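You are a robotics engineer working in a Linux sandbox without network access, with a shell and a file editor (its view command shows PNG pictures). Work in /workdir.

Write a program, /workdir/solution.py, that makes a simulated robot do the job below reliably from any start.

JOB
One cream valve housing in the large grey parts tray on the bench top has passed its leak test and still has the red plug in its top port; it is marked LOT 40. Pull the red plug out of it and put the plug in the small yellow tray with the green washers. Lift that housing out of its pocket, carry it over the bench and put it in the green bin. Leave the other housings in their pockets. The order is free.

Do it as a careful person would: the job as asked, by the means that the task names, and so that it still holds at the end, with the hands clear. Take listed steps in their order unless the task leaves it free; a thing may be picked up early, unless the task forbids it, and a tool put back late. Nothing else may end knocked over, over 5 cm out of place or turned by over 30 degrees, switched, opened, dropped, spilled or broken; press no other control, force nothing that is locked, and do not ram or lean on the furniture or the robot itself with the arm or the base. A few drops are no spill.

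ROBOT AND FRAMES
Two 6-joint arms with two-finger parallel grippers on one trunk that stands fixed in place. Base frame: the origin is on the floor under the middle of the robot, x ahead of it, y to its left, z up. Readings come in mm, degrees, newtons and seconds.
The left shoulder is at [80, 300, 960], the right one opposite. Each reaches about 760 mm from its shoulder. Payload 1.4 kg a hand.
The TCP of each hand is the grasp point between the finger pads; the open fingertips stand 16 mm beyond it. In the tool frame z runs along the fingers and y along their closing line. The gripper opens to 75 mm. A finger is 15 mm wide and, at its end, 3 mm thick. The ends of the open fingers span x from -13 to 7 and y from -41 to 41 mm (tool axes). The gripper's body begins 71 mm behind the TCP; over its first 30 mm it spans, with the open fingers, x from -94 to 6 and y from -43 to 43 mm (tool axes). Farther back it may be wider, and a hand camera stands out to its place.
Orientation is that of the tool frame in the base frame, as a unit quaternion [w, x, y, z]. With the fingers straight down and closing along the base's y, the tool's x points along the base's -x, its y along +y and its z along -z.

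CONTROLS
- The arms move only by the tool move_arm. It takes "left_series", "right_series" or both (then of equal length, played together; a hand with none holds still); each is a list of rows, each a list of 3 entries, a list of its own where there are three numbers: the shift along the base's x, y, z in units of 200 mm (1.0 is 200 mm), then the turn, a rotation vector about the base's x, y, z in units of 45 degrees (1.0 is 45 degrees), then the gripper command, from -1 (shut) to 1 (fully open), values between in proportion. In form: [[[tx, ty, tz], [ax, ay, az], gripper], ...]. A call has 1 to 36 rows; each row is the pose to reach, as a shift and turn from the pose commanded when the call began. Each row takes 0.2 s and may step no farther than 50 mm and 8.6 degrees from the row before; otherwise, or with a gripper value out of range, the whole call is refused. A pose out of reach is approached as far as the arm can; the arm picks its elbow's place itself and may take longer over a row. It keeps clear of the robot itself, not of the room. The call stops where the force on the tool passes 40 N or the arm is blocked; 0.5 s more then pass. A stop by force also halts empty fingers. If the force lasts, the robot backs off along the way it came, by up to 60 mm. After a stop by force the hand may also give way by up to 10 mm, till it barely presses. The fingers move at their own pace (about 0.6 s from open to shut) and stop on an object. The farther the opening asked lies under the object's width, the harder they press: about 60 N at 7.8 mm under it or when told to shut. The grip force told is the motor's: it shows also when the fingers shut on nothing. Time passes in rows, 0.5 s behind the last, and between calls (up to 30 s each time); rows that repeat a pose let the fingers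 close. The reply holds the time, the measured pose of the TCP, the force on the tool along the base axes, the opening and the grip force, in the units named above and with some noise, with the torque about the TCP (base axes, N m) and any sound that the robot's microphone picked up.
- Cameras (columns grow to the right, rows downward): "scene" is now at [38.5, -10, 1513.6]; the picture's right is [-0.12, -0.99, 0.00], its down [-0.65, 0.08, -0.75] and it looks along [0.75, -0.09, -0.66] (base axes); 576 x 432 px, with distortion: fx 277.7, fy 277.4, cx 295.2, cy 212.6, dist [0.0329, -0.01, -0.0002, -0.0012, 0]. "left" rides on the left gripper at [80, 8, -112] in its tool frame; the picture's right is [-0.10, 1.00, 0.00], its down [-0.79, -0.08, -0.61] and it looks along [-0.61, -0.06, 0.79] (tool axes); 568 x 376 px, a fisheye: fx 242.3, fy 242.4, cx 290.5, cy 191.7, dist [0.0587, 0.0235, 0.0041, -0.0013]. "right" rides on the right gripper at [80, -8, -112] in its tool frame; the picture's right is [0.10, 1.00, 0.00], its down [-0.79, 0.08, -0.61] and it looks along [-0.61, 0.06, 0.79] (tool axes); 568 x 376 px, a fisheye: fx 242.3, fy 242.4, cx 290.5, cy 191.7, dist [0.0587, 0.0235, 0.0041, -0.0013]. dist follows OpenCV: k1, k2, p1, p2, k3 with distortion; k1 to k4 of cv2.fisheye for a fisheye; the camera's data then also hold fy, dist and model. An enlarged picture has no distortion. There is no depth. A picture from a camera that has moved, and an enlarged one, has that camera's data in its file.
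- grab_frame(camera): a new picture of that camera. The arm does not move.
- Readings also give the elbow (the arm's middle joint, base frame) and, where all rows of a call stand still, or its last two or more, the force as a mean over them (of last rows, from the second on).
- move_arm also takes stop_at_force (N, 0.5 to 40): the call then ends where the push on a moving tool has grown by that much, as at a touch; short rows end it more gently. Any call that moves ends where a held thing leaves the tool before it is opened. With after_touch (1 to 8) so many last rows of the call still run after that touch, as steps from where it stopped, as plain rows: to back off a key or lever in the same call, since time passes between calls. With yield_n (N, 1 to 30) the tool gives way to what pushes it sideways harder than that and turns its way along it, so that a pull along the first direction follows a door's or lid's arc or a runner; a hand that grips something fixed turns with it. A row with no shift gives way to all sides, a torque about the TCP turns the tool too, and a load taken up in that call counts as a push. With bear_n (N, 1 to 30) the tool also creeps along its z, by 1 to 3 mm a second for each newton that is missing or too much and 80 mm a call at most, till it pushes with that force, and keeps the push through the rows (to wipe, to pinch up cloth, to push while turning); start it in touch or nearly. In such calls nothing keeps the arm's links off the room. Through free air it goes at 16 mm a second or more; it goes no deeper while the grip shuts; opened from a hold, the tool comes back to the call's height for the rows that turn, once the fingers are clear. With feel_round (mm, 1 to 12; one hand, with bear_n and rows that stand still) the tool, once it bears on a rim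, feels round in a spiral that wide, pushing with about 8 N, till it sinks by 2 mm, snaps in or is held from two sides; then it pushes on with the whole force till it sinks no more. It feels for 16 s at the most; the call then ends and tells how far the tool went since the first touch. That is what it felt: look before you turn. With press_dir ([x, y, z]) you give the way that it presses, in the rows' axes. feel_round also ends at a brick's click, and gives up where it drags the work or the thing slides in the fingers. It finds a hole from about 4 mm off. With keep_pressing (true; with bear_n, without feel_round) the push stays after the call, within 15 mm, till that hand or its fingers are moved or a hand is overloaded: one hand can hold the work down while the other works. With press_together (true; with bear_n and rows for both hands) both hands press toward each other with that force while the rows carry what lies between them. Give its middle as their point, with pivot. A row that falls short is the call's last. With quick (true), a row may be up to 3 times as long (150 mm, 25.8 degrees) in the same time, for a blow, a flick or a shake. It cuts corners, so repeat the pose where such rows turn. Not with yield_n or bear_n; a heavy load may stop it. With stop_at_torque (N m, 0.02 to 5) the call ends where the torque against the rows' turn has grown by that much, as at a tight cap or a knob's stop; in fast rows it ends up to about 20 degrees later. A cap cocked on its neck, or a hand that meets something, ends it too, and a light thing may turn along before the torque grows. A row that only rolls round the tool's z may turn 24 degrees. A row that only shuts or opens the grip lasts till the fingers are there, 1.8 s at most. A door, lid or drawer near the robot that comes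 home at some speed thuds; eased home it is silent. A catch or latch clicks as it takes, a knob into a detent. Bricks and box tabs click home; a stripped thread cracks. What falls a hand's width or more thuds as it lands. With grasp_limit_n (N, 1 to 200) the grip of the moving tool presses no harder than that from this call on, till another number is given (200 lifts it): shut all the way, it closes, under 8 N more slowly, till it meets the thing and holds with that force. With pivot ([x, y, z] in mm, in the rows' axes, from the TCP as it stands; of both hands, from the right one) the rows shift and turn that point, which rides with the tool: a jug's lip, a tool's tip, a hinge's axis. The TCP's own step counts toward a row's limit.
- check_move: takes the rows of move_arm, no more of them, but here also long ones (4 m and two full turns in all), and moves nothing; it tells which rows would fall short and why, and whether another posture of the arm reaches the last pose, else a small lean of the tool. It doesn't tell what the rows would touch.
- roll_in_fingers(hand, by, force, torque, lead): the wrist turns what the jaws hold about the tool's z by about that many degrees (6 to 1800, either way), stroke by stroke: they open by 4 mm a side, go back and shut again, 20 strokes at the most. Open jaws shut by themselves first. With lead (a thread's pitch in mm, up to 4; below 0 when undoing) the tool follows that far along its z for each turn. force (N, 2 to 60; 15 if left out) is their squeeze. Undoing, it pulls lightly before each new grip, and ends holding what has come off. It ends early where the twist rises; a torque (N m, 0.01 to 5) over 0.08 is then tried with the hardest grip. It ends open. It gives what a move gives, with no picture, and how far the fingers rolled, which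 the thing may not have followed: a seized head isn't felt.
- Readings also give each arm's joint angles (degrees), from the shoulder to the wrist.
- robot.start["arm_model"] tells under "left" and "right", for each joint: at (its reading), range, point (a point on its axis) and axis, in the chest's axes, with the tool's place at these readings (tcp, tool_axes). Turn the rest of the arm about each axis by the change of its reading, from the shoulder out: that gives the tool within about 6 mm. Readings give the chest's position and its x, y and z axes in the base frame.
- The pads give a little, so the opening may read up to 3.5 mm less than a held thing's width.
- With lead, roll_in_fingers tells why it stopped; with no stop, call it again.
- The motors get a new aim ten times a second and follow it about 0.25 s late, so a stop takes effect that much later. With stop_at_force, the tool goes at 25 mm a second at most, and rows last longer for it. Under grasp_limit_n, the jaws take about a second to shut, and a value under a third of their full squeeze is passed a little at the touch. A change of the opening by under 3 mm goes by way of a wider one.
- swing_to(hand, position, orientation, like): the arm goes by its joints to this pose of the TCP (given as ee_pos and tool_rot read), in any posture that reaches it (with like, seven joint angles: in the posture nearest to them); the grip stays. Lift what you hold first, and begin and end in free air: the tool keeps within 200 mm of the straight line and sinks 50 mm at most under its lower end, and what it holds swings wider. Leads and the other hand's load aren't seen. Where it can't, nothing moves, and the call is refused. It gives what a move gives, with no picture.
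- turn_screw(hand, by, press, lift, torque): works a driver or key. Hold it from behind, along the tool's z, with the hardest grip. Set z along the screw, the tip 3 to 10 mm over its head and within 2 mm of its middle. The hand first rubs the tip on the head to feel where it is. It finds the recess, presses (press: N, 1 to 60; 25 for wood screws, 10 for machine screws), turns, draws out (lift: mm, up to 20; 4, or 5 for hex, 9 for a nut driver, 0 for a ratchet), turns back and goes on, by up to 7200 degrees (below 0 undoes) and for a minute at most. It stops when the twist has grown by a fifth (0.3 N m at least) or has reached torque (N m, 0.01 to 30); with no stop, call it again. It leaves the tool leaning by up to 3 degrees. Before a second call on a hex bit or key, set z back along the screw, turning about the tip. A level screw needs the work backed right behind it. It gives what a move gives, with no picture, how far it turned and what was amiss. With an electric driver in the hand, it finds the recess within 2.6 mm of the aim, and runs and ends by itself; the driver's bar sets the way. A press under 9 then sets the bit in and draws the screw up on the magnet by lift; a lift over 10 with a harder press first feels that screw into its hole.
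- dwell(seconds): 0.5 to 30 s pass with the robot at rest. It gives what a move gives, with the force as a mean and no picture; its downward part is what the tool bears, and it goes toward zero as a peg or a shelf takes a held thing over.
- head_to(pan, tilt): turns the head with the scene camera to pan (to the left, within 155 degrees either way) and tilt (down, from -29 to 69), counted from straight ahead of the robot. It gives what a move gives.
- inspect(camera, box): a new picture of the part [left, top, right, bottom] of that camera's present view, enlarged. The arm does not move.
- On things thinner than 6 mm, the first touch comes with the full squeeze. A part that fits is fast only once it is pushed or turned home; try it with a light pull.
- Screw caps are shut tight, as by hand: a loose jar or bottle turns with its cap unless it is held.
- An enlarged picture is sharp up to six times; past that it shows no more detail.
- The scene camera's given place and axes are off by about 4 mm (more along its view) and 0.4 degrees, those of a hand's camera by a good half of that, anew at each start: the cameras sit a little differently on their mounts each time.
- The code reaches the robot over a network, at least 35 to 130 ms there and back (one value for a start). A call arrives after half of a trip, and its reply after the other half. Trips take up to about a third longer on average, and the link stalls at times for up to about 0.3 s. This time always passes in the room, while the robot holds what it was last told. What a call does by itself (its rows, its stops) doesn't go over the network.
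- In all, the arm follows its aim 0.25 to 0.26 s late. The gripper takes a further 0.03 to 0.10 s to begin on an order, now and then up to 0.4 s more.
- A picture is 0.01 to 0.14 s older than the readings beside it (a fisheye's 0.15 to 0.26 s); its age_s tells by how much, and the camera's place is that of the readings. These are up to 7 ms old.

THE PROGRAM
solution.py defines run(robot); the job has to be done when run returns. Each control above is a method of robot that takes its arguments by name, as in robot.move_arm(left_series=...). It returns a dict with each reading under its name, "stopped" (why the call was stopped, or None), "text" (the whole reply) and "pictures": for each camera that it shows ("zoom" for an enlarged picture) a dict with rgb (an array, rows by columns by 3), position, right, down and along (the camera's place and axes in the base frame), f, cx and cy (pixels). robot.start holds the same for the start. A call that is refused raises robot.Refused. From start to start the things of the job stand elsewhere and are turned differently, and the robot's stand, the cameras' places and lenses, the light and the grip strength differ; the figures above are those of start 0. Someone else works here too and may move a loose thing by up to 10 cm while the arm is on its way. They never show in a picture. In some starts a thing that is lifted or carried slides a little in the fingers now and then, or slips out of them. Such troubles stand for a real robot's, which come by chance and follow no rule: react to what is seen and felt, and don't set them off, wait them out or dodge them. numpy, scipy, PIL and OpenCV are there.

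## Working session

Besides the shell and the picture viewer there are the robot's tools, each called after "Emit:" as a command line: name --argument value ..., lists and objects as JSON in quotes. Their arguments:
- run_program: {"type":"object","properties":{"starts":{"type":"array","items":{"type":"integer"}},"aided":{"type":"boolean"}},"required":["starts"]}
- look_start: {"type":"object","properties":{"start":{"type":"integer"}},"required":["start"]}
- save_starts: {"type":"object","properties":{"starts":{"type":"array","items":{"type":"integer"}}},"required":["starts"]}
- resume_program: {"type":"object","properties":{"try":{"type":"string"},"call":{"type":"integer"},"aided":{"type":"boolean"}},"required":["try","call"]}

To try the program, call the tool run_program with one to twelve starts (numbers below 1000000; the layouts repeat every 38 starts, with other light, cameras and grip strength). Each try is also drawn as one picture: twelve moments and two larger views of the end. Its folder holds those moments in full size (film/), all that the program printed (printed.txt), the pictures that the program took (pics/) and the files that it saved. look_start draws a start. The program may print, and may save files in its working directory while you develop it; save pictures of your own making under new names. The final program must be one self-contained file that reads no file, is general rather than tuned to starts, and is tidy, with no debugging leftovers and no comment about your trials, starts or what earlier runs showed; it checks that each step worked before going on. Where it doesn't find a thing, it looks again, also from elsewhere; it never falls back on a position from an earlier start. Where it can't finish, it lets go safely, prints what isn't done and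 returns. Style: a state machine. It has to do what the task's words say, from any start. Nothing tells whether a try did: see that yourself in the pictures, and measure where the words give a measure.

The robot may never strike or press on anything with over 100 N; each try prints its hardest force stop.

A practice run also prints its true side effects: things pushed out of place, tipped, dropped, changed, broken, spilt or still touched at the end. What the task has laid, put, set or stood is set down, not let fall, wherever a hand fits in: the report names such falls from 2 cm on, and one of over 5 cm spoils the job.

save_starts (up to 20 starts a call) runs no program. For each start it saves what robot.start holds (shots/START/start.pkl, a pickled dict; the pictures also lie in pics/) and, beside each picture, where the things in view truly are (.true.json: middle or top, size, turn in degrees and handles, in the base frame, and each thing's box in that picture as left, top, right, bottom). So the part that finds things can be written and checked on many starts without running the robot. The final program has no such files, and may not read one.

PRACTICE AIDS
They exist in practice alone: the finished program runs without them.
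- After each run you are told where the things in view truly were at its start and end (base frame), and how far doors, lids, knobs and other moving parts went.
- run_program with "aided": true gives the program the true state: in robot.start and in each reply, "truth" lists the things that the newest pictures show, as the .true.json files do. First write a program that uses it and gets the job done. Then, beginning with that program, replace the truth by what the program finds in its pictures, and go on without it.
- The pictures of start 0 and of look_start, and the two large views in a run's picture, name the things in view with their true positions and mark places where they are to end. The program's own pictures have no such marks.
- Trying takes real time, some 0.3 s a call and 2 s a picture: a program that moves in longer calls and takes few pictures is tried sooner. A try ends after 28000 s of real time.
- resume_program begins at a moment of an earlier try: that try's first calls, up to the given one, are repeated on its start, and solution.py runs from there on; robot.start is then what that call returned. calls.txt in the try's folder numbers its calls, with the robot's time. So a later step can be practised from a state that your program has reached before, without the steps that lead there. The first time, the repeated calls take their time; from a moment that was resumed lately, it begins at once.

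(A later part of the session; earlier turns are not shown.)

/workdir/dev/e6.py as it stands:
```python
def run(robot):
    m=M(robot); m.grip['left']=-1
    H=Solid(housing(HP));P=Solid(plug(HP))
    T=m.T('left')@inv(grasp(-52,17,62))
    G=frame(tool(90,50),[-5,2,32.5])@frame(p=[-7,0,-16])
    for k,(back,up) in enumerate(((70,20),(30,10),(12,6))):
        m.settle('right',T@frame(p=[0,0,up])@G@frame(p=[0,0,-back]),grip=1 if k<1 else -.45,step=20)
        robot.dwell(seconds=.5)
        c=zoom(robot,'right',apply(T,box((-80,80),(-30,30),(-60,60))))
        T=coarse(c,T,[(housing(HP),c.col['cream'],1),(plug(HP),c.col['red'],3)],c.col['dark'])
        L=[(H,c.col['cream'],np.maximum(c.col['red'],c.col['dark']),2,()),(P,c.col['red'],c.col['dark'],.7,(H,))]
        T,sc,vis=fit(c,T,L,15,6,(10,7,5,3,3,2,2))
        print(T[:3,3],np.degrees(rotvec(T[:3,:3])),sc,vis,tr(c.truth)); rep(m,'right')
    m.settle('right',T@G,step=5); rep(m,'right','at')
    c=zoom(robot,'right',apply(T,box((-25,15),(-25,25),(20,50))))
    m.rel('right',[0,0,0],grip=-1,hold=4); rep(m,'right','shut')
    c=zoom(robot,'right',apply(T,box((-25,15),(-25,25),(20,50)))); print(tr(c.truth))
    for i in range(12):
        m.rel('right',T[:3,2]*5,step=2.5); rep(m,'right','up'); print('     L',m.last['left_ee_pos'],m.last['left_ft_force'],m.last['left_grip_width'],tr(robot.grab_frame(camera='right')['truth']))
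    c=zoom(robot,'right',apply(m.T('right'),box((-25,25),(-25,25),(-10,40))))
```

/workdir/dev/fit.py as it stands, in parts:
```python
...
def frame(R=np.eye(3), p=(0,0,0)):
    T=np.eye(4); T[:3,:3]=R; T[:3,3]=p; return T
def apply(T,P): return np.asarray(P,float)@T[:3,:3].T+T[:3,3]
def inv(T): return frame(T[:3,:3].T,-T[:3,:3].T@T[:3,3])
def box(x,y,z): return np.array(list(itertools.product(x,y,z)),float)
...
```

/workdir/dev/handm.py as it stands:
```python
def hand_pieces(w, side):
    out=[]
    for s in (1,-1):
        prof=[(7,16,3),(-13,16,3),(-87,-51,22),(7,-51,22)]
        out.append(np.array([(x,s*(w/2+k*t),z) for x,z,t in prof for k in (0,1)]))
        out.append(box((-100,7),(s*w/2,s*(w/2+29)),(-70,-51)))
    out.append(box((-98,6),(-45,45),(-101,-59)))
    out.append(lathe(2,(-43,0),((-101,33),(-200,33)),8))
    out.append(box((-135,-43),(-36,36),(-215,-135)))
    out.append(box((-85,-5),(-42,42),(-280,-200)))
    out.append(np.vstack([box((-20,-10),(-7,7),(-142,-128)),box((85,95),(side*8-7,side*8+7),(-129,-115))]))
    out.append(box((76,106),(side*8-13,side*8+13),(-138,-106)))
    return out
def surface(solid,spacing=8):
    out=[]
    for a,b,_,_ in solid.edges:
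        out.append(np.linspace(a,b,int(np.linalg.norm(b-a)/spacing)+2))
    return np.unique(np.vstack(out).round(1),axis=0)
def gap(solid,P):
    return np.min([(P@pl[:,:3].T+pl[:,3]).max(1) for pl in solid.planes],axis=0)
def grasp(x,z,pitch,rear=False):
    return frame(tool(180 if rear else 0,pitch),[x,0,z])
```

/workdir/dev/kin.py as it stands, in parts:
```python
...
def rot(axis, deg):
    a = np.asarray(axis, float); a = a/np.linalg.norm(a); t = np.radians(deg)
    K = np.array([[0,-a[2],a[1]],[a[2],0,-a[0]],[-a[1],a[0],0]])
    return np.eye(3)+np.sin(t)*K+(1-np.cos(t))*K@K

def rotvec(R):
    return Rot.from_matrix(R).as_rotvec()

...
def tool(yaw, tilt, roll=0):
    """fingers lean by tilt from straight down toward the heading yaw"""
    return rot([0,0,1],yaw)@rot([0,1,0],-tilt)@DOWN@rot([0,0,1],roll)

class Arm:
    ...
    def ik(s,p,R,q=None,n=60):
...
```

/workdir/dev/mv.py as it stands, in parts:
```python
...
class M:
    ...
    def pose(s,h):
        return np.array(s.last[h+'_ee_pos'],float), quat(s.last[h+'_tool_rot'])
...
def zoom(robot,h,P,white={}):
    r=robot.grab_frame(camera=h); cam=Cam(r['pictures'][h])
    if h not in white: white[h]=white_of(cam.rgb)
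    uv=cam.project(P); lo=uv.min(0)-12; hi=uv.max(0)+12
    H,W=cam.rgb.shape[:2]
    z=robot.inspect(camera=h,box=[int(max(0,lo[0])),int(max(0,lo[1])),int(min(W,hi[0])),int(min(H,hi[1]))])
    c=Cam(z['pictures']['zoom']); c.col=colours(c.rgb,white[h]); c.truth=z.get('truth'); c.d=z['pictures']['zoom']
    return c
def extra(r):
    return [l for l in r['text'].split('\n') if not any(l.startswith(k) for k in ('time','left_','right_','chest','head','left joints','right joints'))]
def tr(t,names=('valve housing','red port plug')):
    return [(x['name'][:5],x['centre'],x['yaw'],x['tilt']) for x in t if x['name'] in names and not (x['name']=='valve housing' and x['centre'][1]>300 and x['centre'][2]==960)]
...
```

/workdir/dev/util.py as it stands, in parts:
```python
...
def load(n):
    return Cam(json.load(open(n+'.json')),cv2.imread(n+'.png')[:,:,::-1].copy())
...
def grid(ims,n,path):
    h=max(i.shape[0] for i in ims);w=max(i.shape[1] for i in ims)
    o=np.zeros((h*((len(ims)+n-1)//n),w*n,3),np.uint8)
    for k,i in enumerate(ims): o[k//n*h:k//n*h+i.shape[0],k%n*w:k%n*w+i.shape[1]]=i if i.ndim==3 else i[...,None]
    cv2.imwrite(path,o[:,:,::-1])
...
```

```bash
cd /workdir/dev; head -11 ../runs/009_start0/printed.txt | cut -c1-330; python3 - <<'E'
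exec(open('/workdir/dev/util.py').read())
fs=sorted(glob.glob('../runs/009_start0/pics/*zoom.png'))[-6:-1]
grid([cv2.resize(cv2.imread(f)[::-1,::-1,::-1],(340,340)) for f in fs],5,'/workdir/pics/a.png')
E
```

```text
[ 489.9   48.5 1087.9] [ -2.4   4.8 -43.9] 0.8715846994535519 0.8413793103448276 [('valve', [491.0, 35.0, 1068.0], -44.0, 6), ('red p', [491.0, 40.0, 1101.0], -44.0, 6)]
 81.6 [447.2, -2.3, 1179.1] F [2.1, 1.2, -1.3] M [-0.09, 0.1, 0.0] w 75.1 0.1 None ["right hand out of reach, approached as far as the arm can: row 1 (row 1: the arm can't take that pose from this posture; short by 4.0 mm and 0.0 degrees)"]
[ 490.9   49.1 1088.6] [ -2.7   4.9 -44. ] 0.8699186991869918 0.8463302752293578 [('valve', [492.0, 35.0, 1068.0], -44.0, 6), ('red p', [491.0, 40.0, 1101.0], -44.0, 6)]
 87.5 [450.0, 1.8, 1172.2] F [1.4, 0.8, 0.0] M [-0.09, 0.07, 0.04] w 20.4 0.0 None ["right hand out of reach, approached as far as the arm can: row 1 (row 1: the arm can't take that pose from this posture; short by 12.0 mm and 1.0 degrees)"]
[ 491.1   49.2 1088.3] [ -2.6   5.  -43.9] 0.8613333333333333 0.8542141230068337 [('valve', [492.0, 35.0, 1068.0], -44.0, 6), ('red p', [491.0, 40.0, 1102.0], -44.0, 6)]
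 93.5 [452.4, 8.0, 1171.3] F [-0.9, -0.5, -0.3] M [-0.03, -0.04, -0.01] w 20.4 0.1 None ["right hand out of reach, approached as far as the arm can: row 1 (row 1: the arm can't take that pose from this posture; short by 15.0 mm and 1.0 degrees)"]
at 100.4 [461.7, 20.2, 1151.4] F [-1.0, -1.5, -0.3] M [-0.02, -0.08, 0.02] w 20.4 0.1 None ["right hand out of reach, approached as far as the arm can: row 2 (row 2: the arm can't take that pose from this posture; short by 5.0 mm and 0.0 degrees)"]
shut 102.3 [461.5, 20.3, 1152.0] F [0.2, -0.1, 0.3] M [0.02, -0.05, 0.02] w 0.0 40.4 None []
[('valve', [492.0, 35.0, 1069.0], -44.0, 6), ('red p', [491.0, 40.0, 1102.0], -44.0, 6)]
up 103.4 [462.1, 20.7, 1138.0] F [1.9, 0.8, -1.4] M [-0.12, 0.07, 0.01] w 0.0 40.3 None ["right hand out of reach, approached as far as the arm can: row 2 (row 2: the arm can't take that pose from this posture; short by 3.0 mm and 0.0 degrees)"]
     L [458.1, 73.7, 1088.2] [-2.1, 0.6, -2.4] 37.2 [('valve', [492.0, 35.0, 1069.0], -44.0, 6), ('red p', [491.0, 41.0, 1102.0], -44.0, 6)]
```

View /workdir/pics/a.png

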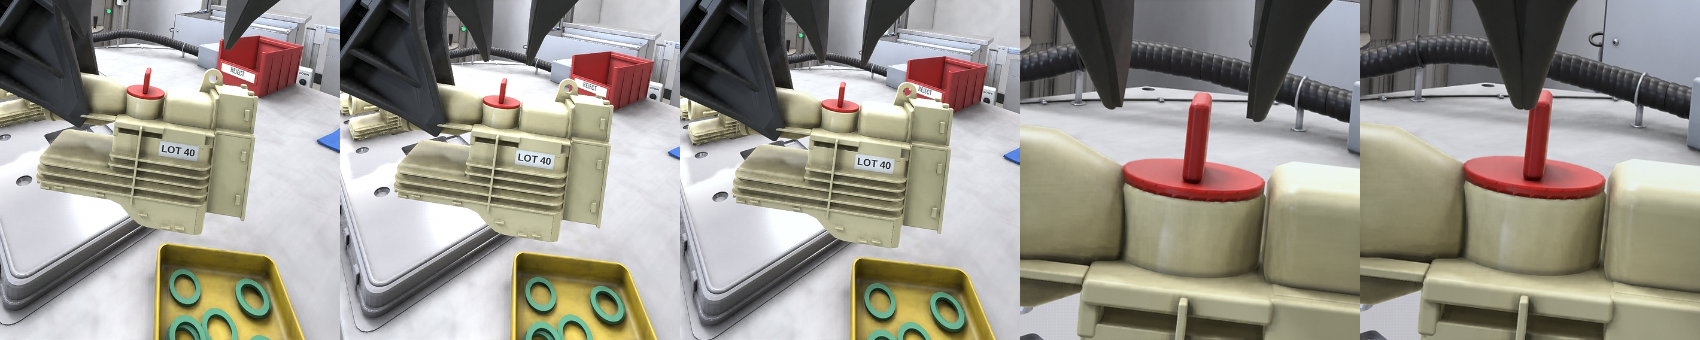

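```bash
cd /workdir/dev; cat > s2.py <<'E'
exec(open('util.py').read()); exec(open('shape.py').read()); exec(open('handm.py').read())
d=pickle.load(open('../shots/0/start.pkl','rb'))
A={h:Arm(d['arm_model'][h],np.array(d['chest position'])) for h in ('left','right')}
G=frame(tool(90,50),[-5,2,32.5])@frame(p=[-7,0,-16])
T=frame(Rot.from_rotvec(np.radians([-2.6,5,-43.9])).as_matrix(),[491,49,1088])
W=T@G; print(W[:3,3],A['right'].ik(W[:3,3],W[:3,:3],n=200),A['right'].ik(np.array([461.7,20.2,1151.4]),W[:3,:3],n=200))
for c in ([450,20,1020],[490,20,1020],[530,20,1020]):
 for yaw in (-45,-60):
  for beta in (0,15,30):
   for tilt in (50,):
    G=frame(tool(90,tilt),[-5,2,32.5])@frame(p=[-7,0,-16])
    T=frame(rot([0,0,1],yaw)@rot([1,0,0],beta),c); o=[]
    for h,g in (('left',grasp(-48,17,62)),('right',G),('right',frame(p=[0,0,50])@G)):
        W=T@g; q,e=A[h].ik(W[:3,3],W[:3,:3],n=200); o.append(str(q.round().astype(int)) if e<1 else 'x')
    print(c,yaw,beta,*o)
E
python3 s2.py
```

```text
[ 488.    48.8 1136.7] (array([36.8, 50.6,  4.6, 77.8, 81. , -3.6]), np.float64(23.14405651976787)) (array([35.8, 46.6,  4.7, 82.8, 80.3, -4.4]), np.float64(10.868120915372872))
[450, 20, 1020] -45 0 [ 30  -6 117   7  77  -7] [39 16 78 36 85 -4] [39 20 61 49 85 -4]
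[450, 20, 1020] -45 15 [ 37  -7 120   4  90 -17] [ 38   3 104   8  83  -3] [38  1 96 18 83 -3]
[450, 20, 1020] -45 30 [ 43  -7 124  -2 102 -28] [ 37  -3 125 -22  82  -1] [ 36 -10 122 -11  81  -2]
[450, 20, 1020] -60 0 [ 23  -1 111  13  58 -19] [ 43  17  76  37 100   8] [ 43  21  59  50 100   8]
[450, 20, 1020] -60 15 [ 28  -5 118   7  69 -28] [ 44   4 103   8 103   6] [ 45   2  95  19 103   6]
[450, 20, 1020] -60 30 [ 34  -9 125  -2  80 -38] [ 46  -2 124 -22 105   3] [ 47  -9 121 -11 107   3]
[490, 20, 1020] -45 0 [ 27   2 109   8  74  -9] [35 24 66 40 83 -6] [35 30 46 55 83 -6]
[490, 20, 1020] -45 15 [ 33   0 113   4  86 -19] [34 11 96  9 80 -5] [34  8 88 19 80 -5]
[490, 20, 1020] -45 30 [ 38  -1 118  -3  97 -30] [ 33   4 118 -22  78  -2] [ 32  -3 115 -12  77  -2]
[490, 20, 1020] -60 0 [ 21   7 102  15  56 -21] [39 25 66 40 97  6] [39 30 45 55 97  6]
[490, 20, 1020] -60 15 [ 25   3 110   7  66 -30] [40 11 96  9 99  4] [40  8 88 19 99  4]
[490, 20, 1020] -60 30 [ 30  -1 118  -2  76 -40] [ 41   5 117 -22 101   2] [ 42  -3 115 -12 102   2]
[530, 20, 1020] -45 0 [ 24  10 101   9  72 -10] [32 34 51 45 80 -8] x
[530, 20, 1020] -45 15 [ 29   8 105   5  83 -20] [31 18 87 11 77 -6] [31 16 78 21 77 -6]
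[530, 20, 1020] -45 30 [ 34   6 110  -3  94 -31] [ 30  12 109 -21  75  -3] [ 29   4 108 -11  74  -3]
[530, 20, 1020] -60 0 [ 19  16  92  18  54 -22] [36 34 52 44 94  4] x
[530, 20, 1020] -60 15 [ 23  10 101   9  64 -31] [36 18 87 10 96  3] [37 15 79 21 96  3]
[530, 20, 1020] -60 30 [ 27   7 110  -1  73 -41] [ 37  11 110 -21  97   1] [ 38   4 108 -12  97   1]
```

```bash
cd /workdir/dev; sed -i "s|    T=m.T('left')@inv(grasp(-52,17,62))|    m.go('right',[360,-150,1090],tool(45,55))\n    m.settle('left',frame(rot([0,0,1],-50)@rot([1,0,0],17),[480,20,1020])@grasp(-52,17,62),n=2,step=20)\n    T=m.T('left')@inv(grasp(-52,17,62))|" e6.py
sed -i "s|range(12)|range(10)|" e6.py
cat kin.py cam.py fit.py shape.py handm.py mv.py e6.py > ../solution.py
```

```text
(no output)
```

Emit:
resume_program --try "008_start0" --call 102 --aided true

```text
start 0: the program ran to its end; ended at 115 s after 60 calls; force stops 0; side effects: housing plugged is still touched; housing plugged/cap is still touched; picture: runs/010_start0/film.png
truly, at the start (base frame, mm): valve housing middle [526.0, 163.0, 960.0], turned 0.0 degrees; red port plug middle [521.0, 163.0, 993.0], turned 0.0 degrees; yellow small parts tray middle [555.0, -14.0, 912.0], turned -42.0 degrees; green parts bin middle [535.0, -275.0, 962.0], turned 8.0 degrees; valve housing middle [526.0, 373.0, 960.0], turned 0.0 degrees; parts tray middle [575.0, 320.0, 911.0], turned 90.0 degrees; valve housing middle [526.0, 478.0, 960.0], turned 0.0 degrees; top spares drawer middle [567.0, -363.0, 762.0], slid to 0.0 (shut 0.0, open 400.0); fibre sealing washer middle [561.0, -51.0, 905.0], turned -42.0 degrees; top tool drawer middle [567.0, 82.0, 762.0], slid to 0.0 (shut 0.0, open 400.0); fibre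 sealing washer middle [516.0, -6.0, 905.0], turned -42.0 degrees; fibre sealing washer middle [520.0, -7.0, 908.0], turned -42.0 degrees; fibre sealing washer middle [547.0, 22.0, 905.0], turned -42.0 degrees; fibre sealing washer middle [547.0, -17.0, 905.0], turned -42.0 degrees; second spares drawer middle [561.0, -363.0, 589.0], slid to 0.0 (shut 0.0, open 400.0); fibre sealing washer middle [589.0, -22.0, 908.0], turned -42.0 degrees
truly, at the end (base frame, mm): valve housing middle [473.0, 4.0, 1035.0], turned -50.0 degrees; red port plug middle [465.0, 5.0, 1067.0], turned -50.0 degrees; yellow small parts tray middle [555.0, -14.0, 912.0], turned -42.0 degrees; green parts bin middle [535.0, -275.0, 962.0], turned 8.0 degrees; fibre sealing washer middle [520.0, -7.0, 908.0], turned -42.0 degrees; fibre sealing washer middle [516.0, -6.0, 905.0], turned -42.0 degrees; fibre sealing washer middle [547.0, 22.0, 905.0], turned -42.0 degrees; fibre sealing washer middle [547.0, -17.0, 905.0], turned -42.0 degrees; fibre sealing washer middle [561.0, -51.0, 905.0], turned -42.0 degrees; fibre sealing washer middle [589.0, -22.0, 908.0], turned -42.0 degrees; fibre sealing washer middle [592.0, -22.0, 905.0], turned -42.0 degrees; top tool drawer middle [567.0, 82.0, 762.0], slid to 0.0 (shut 0.0, open 400.0); parts tray middle [575.0, 320.0, 911.0], turned 90.0 degrees; valve housing middle [525.0, 373.0, 960.0], turned 0.0 degrees; parts scale middle [825.0, -175.0, 909.0], turned -90.0 degrees
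truly, parts that move: top spares drawer slides from 0 (shut) to 400 (open) mm: 0 at the start, 0 to 0 on the way, 0 at the end; top tool drawer slides from 0 (shut) to 400 (open) mm: 0 at the start, 0 to 0 on the way, 0 at the end; second spares drawer slides from 0 (shut) to 400 (open) mm: 0 at the start, 0 to 0 on the way, 0 at the end
[457.8, 17.5, 1074.4] F [-0.7, 0.4, -0.2] M [0.05, -0.06, 0.0] w 3.0 60.2 None []
[('valve', [477.0, 20.0, 1015.0], -49.0, 11), ('red p', [469.0, 19.0, 1047.0], -49.0, 11)]
up 103.8 [457.3, 17.5, 1074.7] F [-0.1, 0.0, -2.2] M [0.14, -0.12, 0.03] w 3.0 59.7 None []
     L [441.9, 56.9, 1035.9] [2.9, -0.8, -0.8] 37.3 [('valve', [477.0, 19.0, 1015.0], -49.0, 11), ('red p', [469.0, 19.0, 1047.0], -49.0, 11)]
up 105.0 [456.0, 16.3, 1074.9] F [-1.2, -1.4, -2.9] M [0.15, -0.19, 0.0] w 3.0 60.1 None []
     L [441.1, 55.7, 1035.8] [2.5, 0.0, -0.9] 37.3 [('valve', [476.0, 18.0, 1015.0], -49.0, 11), ('red p', [468.0, 17.0, 1047.0], -49.0, 11)]
up 106.2 [456.0, 13.9, 1077.4] F [-0.5, -0.5, -4.1] M [0.17, -0.26, -0.08] w 3.0 60.1 None []
     L [440.8, 53.9, 1037.1] [2.0, -1.0, 0.2] 37.3 [('valve', [475.0, 15.0, 1017.0], -49.0, 11), ('red p', [467.0, 15.0, 1049.0], -50.0, 10)]
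up 107.4 [455.1, 13.1, 1079.0] F [0.0, -0.9, -4.6] M [0.19, -0.33, -0.05] w 3.0 60.4 None []
     L [440.8, 52.8, 1038.4] [1.8, -0.9, -0.5] 37.3 [('valve', [475.0, 13.0, 1018.0], -50.0, 10), ('red p', [467.0, 13.0, 1051.0], -50.0, 10)]
up 108.6 [454.7, 12.1, 1081.1] F [-1.9, -1.7, -6.6] M [0.2, -0.45, 0.0] w 3.0 60.3 None []
     L [440.9, 51.8, 1040.1] [0.9, -0.9, -0.8] 37.3 [('valve', [474.0, 12.0, 1021.0], -50.0, 10), ('red p', [467.0, 12.0, 1053.0], -50.0, 9)]
up 109.8 [455.0, 10.4, 1083.4] F [1.2, 0.0, -4.2] M [0.2, -0.47, -0.08] w 3.0 59.9 None []
     L [440.7, 50.9, 1042.0] [1.9, -0.9, -0.5] 37.3 [('valve', [474.0, 10.0, 1023.0], -50.0, 10), ('red p', [466.0, 11.0, 1055.0], -50.0, 9)]
up 111.0 [454.7, 9.0, 1087.9] F [2.3, 1.8, -3.9] M [0.2, -0.48, -0.04] w 3.0 59.4 None []
     L [440.8, 49.3, 1045.3] [0.2, 0.2, 0.8] 37.3 [('valve', [474.0, 8.0, 1027.0], -50.0, 10), ('red p', [466.0, 9.0, 1059.0], -50.0, 9)]
up 112.2 [454.3, 7.9, 1091.0] F [1.1, 1.4, -4.2] M [0.19, -0.45, -0.03] w 3.0 60.1 None []
     L [440.5, 47.6, 1047.9] [1.5, -0.4, 1.3] 37.4 [('valve', [474.0, 7.0, 1030.0], -50.0, 10), ('red p', [466.0, 8.0, 1063.0], -50.0, 9)]
up 113.4 [454.1, 6.5, 1093.9] F [-0.4, -0.2, -6.9] M [0.25, -0.54, -0.04] w 3.0 60.4 None []
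     L [440.5, 46.7, 1050.7] [-0.3, 0.5, 1.3] 37.2 [('valve', [473.0, 5.0, 1033.0], -50.0, 10), ('red p', [465.0, 6.0, 1066.0], -50.0, 9)]
up 114.6 [453.6, 5.2, 1095.3] F [1.0, 0.2, -7.4] M [0.26, -0.59, -0.08] w 3.0 60.6 None []
     L [440.2, 45.6, 1052.0] [-0.4, 0.4, 0.1] 37.2 [('valve', [473.0, 4.0, 1035.0], -50.0, 10), ('red p', [465.0, 5.0, 1067.0], -50.0, 8)]
```

```bash
cd /workdir/dev
grep -n -B3 -A3 "102\.\|103\." ../runs/010_start0/calls.txt | tail -14
cat >> mv.py <<'E'
def both(m,goals,n=3,gain=1,**kw):
    ser={};cmd={}
    for h,T in goals.items():
        P,Q=m.pose(h); dp=gain*(T[:3,3]-P); rv=gain*np.degrees(rotvec(T[:3,:3]@Q.T)); cmd[h]=np.r_[dp,rv]
        ser[h+'_series']=[[list(dp*k/n/200),list(rv*k/n/45),m.grip[h]] for k in range(1,n+1)]
    m.last=m.r.move_arm(**ser,**kw); return cmd
E
cat > e7.py <<'E'
def run(robot):
    m=M(robot); m.grip={'left':-1,'right':-1}
    L=m.T('left');R=m.T('right'); ax=(R@inv(frame(tool(90,50))))[:3,2]; tot={'left':0,'right':0}
    for i in range(22):
        c=both(m,{'left':L,'right':frame(p=ax*12)@R})
        for h,T in (('left',L),('right',R)):
            tot[h]=tot[h]+c[h]; P,Q=m.pose(h)
            print(h[0],'cmd',tot[h].round(),'d',(P-T[:3,3]).round(),np.degrees(rotvec(Q@T[:3,:3].T)).round(),'F',m.last[h+'_ft_force'],m.last[h+'_wrist_torque'],m.last[h+'_grip_width'])
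        t=tr(robot.grab_frame(camera='right')['truth']); print('   ',t,m.last['stopped'],extra(m.last))
        if (m.pose('right')[0]-R[:3,3]-m.pose('left')[0]+L[:3,3])@ax>22: break
    c=zoom(robot,'right',apply(m.T('right'),box((-25,25),(-25,25),(-10,40))))
E
cat kin.py cam.py fit.py shape.py handm.py mv.py e7.py > ../solution.py
```

```text
135-135 100.6 s move_arm
136-136 100.6 s grab_frame
137-137 100.7 s inspect
138:138 102.5 s move_arm
139:139 102.5 s grab_frame
140:140 102.6 s inspect
141:141 103.8 s move_arm
142:142 103.8 s grab_frame
143-143 105.0 s move_arm
144-144 105.0 s grab_frame
145-145 106.2 s move_arm
```

```bash
cd /workdir && ls . dev runs && cat dev/kin.py dev/cam.py dev/fit.py
```

```text
.:
dev
pics
runs
shots
solution.py
start0
tab.py

dev:
T.pkl
cam.py
e1.py
e2.py
e3.py
e4.py
e5.py
e6.py
e7.py
fit.py
handm.py
hp.pkl
kin.py
m1.py
m2.py
m3.py
mv.py
reach.py
s1.py
s2.py
shape.py
shapeopt.py
util.py

runs:
002_start1
004_start0
005_start0
006_start0
007_start0
008_start0
009_start0
010_start0
import numpy as np
from scipy.spatial.transform import Rotation as Rot

def rot(axis, deg):
    a = np.asarray(axis, float); a = a/np.linalg.norm(a); t = np.radians(deg)
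    K = np.array([[0,-a[2],a[1]],[a[2],0,-a[0]],[-a[1],a[0],0]])
    return np.eye(3)+np.sin(t)*K+(1-np.cos(t))*K@K

def rotvec(R):
    return Rot.from_matrix(R).as_rotvec()

DOWN = np.diag([-1.,1.,-1.])
def tool(yaw, tilt, roll=0):
    """fingers lean by tilt from straight down toward the heading yaw"""
    return rot([0,0,1],yaw)@rot([0,1,0],-tilt)@DOWN@rot([0,0,1],roll)

class Arm:
    def __init__(s, model, chest):
        use=[i for i,a in enumerate(model['axis']) if np.linalg.norm(a)>.5]
        s.use=use
        s.at=np.array(model['at'])[use]; s.axis=np.array(model['axis'])[use]
        s.point=np.array(model['point'])[use]+chest; s.range=np.array(model['range'])[use]
        s.tcp=np.array(model['tcp'])+chest
        u,_,v=np.linalg.svd(np.array(model['tool_axes']).T); s.R=u@v
    def fk(s,q):
        R=np.eye(3);t=np.zeros(3);ax=[];pt=[]
        for a,p,d in zip(s.axis,s.point,q-s.at):
            ax.append(R@a);pt.append(R@p+t)
            Q=rot(a,d); t=t+R@(p-Q@p); R=R@Q
        return R@s.tcp+t,R@s.R,np.array(ax),np.array(pt)
    def ik(s,p,R,q=None,n=60):
        q=s.at.copy() if q is None else np.array(q,float)
        for i in range(n):
            P,Q,ax,pt=s.fk(q)
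            e=np.r_[p-P,200*rotvec(R@Q.T)]
            if np.linalg.norm(e)<.1:break
            J=np.vstack([np.cross(ax,P-pt).T,200*ax.T])
            d=np.degrees(J.T@np.linalg.solve(J@J.T+100*np.eye(6),e))
            q=np.clip(q+d*min(1,20/np.abs(d).max()),s.range[:,0],s.range[:,1])
        return q,np.linalg.norm(e)
import cv2
class Cam:
    def __init__(s,d,rgb=None):
        s.rgb=d.get('rgb',rgb); s.p=np.array(d['position'],float)
        u,_,v=np.linalg.svd(np.array([d['right'],d['down'],d['along']],float).T); s.R=u@v
        s.f=np.array([d['f'],d.get('fy',d['f'])]); s.c=np.array([d['cx'],d['cy']])
        s.model=d.get('model'); s.dist=np.array(d.get('dist',[0]*5),float)
    def local(s,L):
        x,y,z=L[...,0],L[...,1],L[...,2]
        if s.model=='fisheye':
            r=np.maximum(np.hypot(x,y),1e-9); t=np.arctan2(r,z); k=s.dist; t2=t*t
            g=t*(1+t2*(k[0]+t2*(k[1]+t2*(k[2]+t2*k[3]))))/r
            u,v=x*g,y*g
        else:
            z=np.maximum(z,1e-3);x=x/z;y=y/z;k1,k2,p1,p2,k3=s.dist;r2=x*x+y*y;g=1+r2*(k1+r2*(k2+r2*k3))
            u=x*g+2*p1*x*y+p2*(r2+2*x*x);v=y*g+p1*(r2+2*y*y)+2*p2*x*y
        return np.stack([u,v],-1)*s.f+s.c
    def project(s,P):
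        return s.local((np.asarray(P,float)-s.p)@s.R)
    def rays(s,uv):
        uv=np.asarray(uv,float).reshape(-1,1,2)
        K=np.array([[s.f[0],0,s.c[0]],[0,s.f[1],s.c[1]],[0,0,1]])
        n=(cv2.fisheye.undistortPoints(uv,K,s.dist) if s.model=='fisheye' else cv2.undistortPoints(uv,K,s.dist)).reshape(-1,2)
        L=np.c_[n,np.ones(len(n))]; L/=np.linalg.norm(L,axis=1)[:,None]
        return L@s.R.T
from scipy.spatial import ConvexHull
from scipy.ndimage import map_coordinates
import itertools

def frame(R=np.eye(3), p=(0,0,0)):
    T=np.eye(4); T[:3,:3]=R; T[:3,3]=p; return T
def apply(T,P): return np.asarray(P,float)@T[:3,:3].T+T[:3,3]
def inv(T): return frame(T[:3,:3].T,-T[:3,:3].T@T[:3,3])
def box(x,y,z): return np.array(list(itertools.product(x,y,z)),float)
def rounded(x,y,z,r):
    """box with cut upright corners"""
    c=r*.6
    return np.vstack([box((x[0]+c,x[1]-c),y,z),box(x,(y[0]+c,y[1]-c),z)])
def lathe(axis,centre,rings,n=16):
    a=np.arange(n)*2*np.pi/n; out=[]
    for at,r in rings:
        ring=np.c_[np.cos(a),np.sin(a)]*r*1.01+centre
        out.append(np.insert(ring,axis,at,axis=1))
    return np.vstack(out)

class Solid:
    def __init__(s,pieces):
        s.planes=[];E=[]
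        for P in pieces:
            h=ConvexHull(P); eq=h.equations
            s.planes.append(np.unique(eq.round(5),axis=0))
            for i,(tri,nb) in enumerate(zip(h.simplices,h.neighbors)):
                for k,j in enumerate(nb):
                    if j>i and eq[i,:3]@eq[j,:3]<1-1e-8:
                        a,b=np.delete(tri,k); E.append([P[a],P[b],eq[i,:3],eq[j,:3]])
        s.edges=np.array(E); s.points=np.vstack(pieces)
    def depth(s,eye,dirs):
        best=np.full(len(dirs),np.inf)
        for pl in s.planes:
            den=dirs@pl[:,:3].T; den[np.abs(den)<1e-12]=1e-12
            t=-(pl[:,:3]@eye+pl[:,3])/den
            near=np.where(den<0,t,0).max(1); far=np.where(den>0,t,np.inf).min(1)
            best=np.where(near<far,np.minimum(best,near),best)
        return best
    def outline(s,eye,spacing):
        a,b,n1,n2=s.edges.transpose(1,0,2)
        on=(np.einsum('ij,ij->i',eye-a,n1)>0)!=(np.einsum('ij,ij->i',eye-a,n2)>0)
        a,b,n=a[on],b[on],(n1+n2)[on]
        out=np.cross(b-a,a-eye); seen=np.linalg.norm(out,axis=1)
        out/=np.maximum(seen,1e-9)[:,None]; out*=np.sign(np.einsum('ij,ij->i',out,n))[:,None]
        k=np.maximum(np.round(seen/np.linalg.norm((a+b)/2-eye,axis=1)/spacing),1).astype(int)
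        i=np.repeat(np.arange(len(k)),k); t=(np.arange(len(i))-np.repeat(np.cumsum(k)-k,k)+.5)/k[i]
        P=a[i]+(b-a)[i]*t[:,None]; N=out[i]
        free=np.isinf(s.depth(eye,P+.3*N-eye))
        return P[free],N[free]

def ramp(v,lo,hi): return np.clip((v-lo)/(hi-lo),0,1)

def white_of(rgb):
    px=rgb[::3,::3].reshape(-1,3).astype(float)
    px=px[(px.min(1)>70)&(px.max(1)<245)]
    ch=px/px.mean(1)[:,None]; w=np.ones(3)
    for tol in (.15,.08,.05):
        w=np.median(ch[np.abs(ch-w).max(1)<tol],axis=0)
    return w

def colours(rgb,white):
    im=cv2.GaussianBlur(rgb.astype(np.float32),(0,0),.7)
    im=np.minimum(im/white.astype(np.float32),255/white.max())
    r,g,b=im[...,0],im[...,1],im[...,2]; top=im.max(2)+8
    warm=(np.minimum(r,g)-b)/top; redder=(r-g)/top
    c={}
    c['red']=ramp(redder,.2,.5)*ramp(-warm,-.25,-.15)
    c['yellow']=ramp(warm,.3,.5)*ramp(redder,-.02,.05)*ramp(-redder,-.35,-.28)
    c['green']=ramp((g-np.maximum(r,b))/top,.06,.26)
    c['cream']=ramp(warm,.02,.10)*ramp(-warm,-.5,-.4)*ramp(-np.abs(redder),-.16,-.10)*ramp(top,45,65)
    c['dark']=ramp(-top,-95,-75)*ramp(-(im.max(2)-im.min(2))/top,-.3,-.2)
    return c

def edge_offsets(fg,unknown,uv,n,reach):
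    """where along each normal the mask steps from inside to outside"""
    w=3; k=np.arange(-reach-w,reach+w+1)
    xy=(uv[:,None]+n[:,None]*k[None,:,None]).astype(np.float32)
    f=cv2.remap(fg,xy[...,0],xy[...,1],cv2.INTER_LINEAR,borderMode=cv2.BORDER_REPLICATE)
    u=cv2.remap(unknown,xy[...,0],xy[...,1],cv2.INTER_LINEAR,borderValue=1)
    cs=np.c_[np.zeros(len(f)),np.cumsum(f,1)]; j=np.arange(w,len(k)-w)
    inside=(cs[:,j]-cs[:,j-w])/w; outside=(cs[:,j+w+1]-cs[:,j+1])/w
    step=(inside-outside)
    best=np.argmax(step*(1-.5*(k[j]/reach)**2),1); r=np.arange(len(f)); jb=j[best]
    win=jb[:,None]+np.arange(-w,w+1)
    fw=f[r[:,None],win]; hi=fw[:,:w].max(1); lo=fw[:,w+1:].min(1)
    d=k[jb]-w-.5+np.clip((fw-lo[:,None])/np.maximum(hi-lo,.1)[:,None],0,1).sum(1)
    blind=u[r[:,None],win].max(1)>.5
    return d,np.where(blind,0,ramp(step[r,best],.25,.6)),u[:,reach:reach+2*w+1].max(1)>.5

def measure(cam,T,solid,fg,unknown,reach_mm,spacing,hiders=()):
    eye=apply(inv(T),cam.p)
    P,N=solid.outline(eye,spacing)
    for h in hiders:
        keep=h.depth(eye,P+.7*N-eye)>1; P,N=P[keep],N[keep]
    if not len(P): return P,N,np.zeros(0),np.zeros(0),np.zeros(0,bool),P[:,:2],P[:,:2]
    W=apply(T,P); uv=cam.project(W); n=cam.project(apply(T,P+.2*N))-uv
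    scale=np.linalg.norm(n,axis=1)/.2; n/=np.linalg.norm(n,axis=1)[:,None]
    reach=int(max(3,reach_mm*np.median(scale)))
    d,w,blind=edge_offsets(fg,unknown,uv,n,reach)
    return W,N@T[:3,:3].T,d/scale,w,blind,uv,n*d[:,None]

def fit(cam,T,layers,sig_p,sig_r,reaches=(20,14,10,7,5,3,3,2,2),T0=None):
    """layers: (solid, fg, unknown, spacing, hiders)"""
    T=T.copy(); T0=T.copy() if T0 is None else T0
    prior=1/np.r_[np.broadcast_to(sig_p,3),np.radians(np.broadcast_to(sig_r,3))]**2
    for reach in reaches:
        M=[measure(cam,T,s,fg,un,reach,sp,hd)[:5] for s,fg,un,sp,hd in layers]
        W,N,d,w,blind=(np.concatenate(x) for x in zip(*M))
        J=np.c_[N,np.cross(W-T[:3,3],N)]; x=np.zeros(6)
        off=np.r_[T[:3,3]-T0[:3,3],rotvec(T[:3,:3]@T0[:3,:3].T)]
        for i in range(4):
            r=d-J@x; s=max(reach/4,.5); ww=w/(1+(r/s)**2)/(3*s)**2
            x=np.linalg.solve(J.T@(J*ww[:,None])+np.diag(prior),J.T@(ww*d)-prior*off)
        T=frame(Rot.from_rotvec(x[3:]).as_matrix()@T[:3,:3],T[:3,3]+x[:3])
    good=(w>.3)&(np.abs(d-J@x)<2)
    return T,good.sum()/max((~blind).sum(),1),(~blind).mean()
def coarse(c,T,pieces_fg,unknown,mm=40):
    px=c.f[0]/np.linalg.norm(c.p-T[:3,3]); k=min(1,.6/px); r=int(mm*px*k); score=0
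    for pieces,fg,wt in pieces_fg:
        f=cv2.resize((2*fg-1)*(1-unknown),None,fx=k,fy=k,interpolation=cv2.INTER_AREA); m=np.zeros(f.shape,np.uint8)
        for P in pieces: cv2.fillConvexPoly(m,cv2.convexHull(((c.project(apply(T,P))+.5)*k).astype(np.int32)),1)
        t=2.*m-cv2.dilate(m,np.ones((9,9)))
        score=score+wt*cv2.matchTemplate(np.pad(f,r).astype(np.float32),t.astype(np.float32),cv2.TM_CCORR)
    v,u=np.unravel_index(score.argmax(),score.shape)
    uv=c.project(T[:3,3]); ray=c.rays(uv+(np.array([u,v])-r)/k)[0]
    return frame(T[:3,:3],c.p+ray*np.linalg.norm(c.p-T[:3,3]))
```

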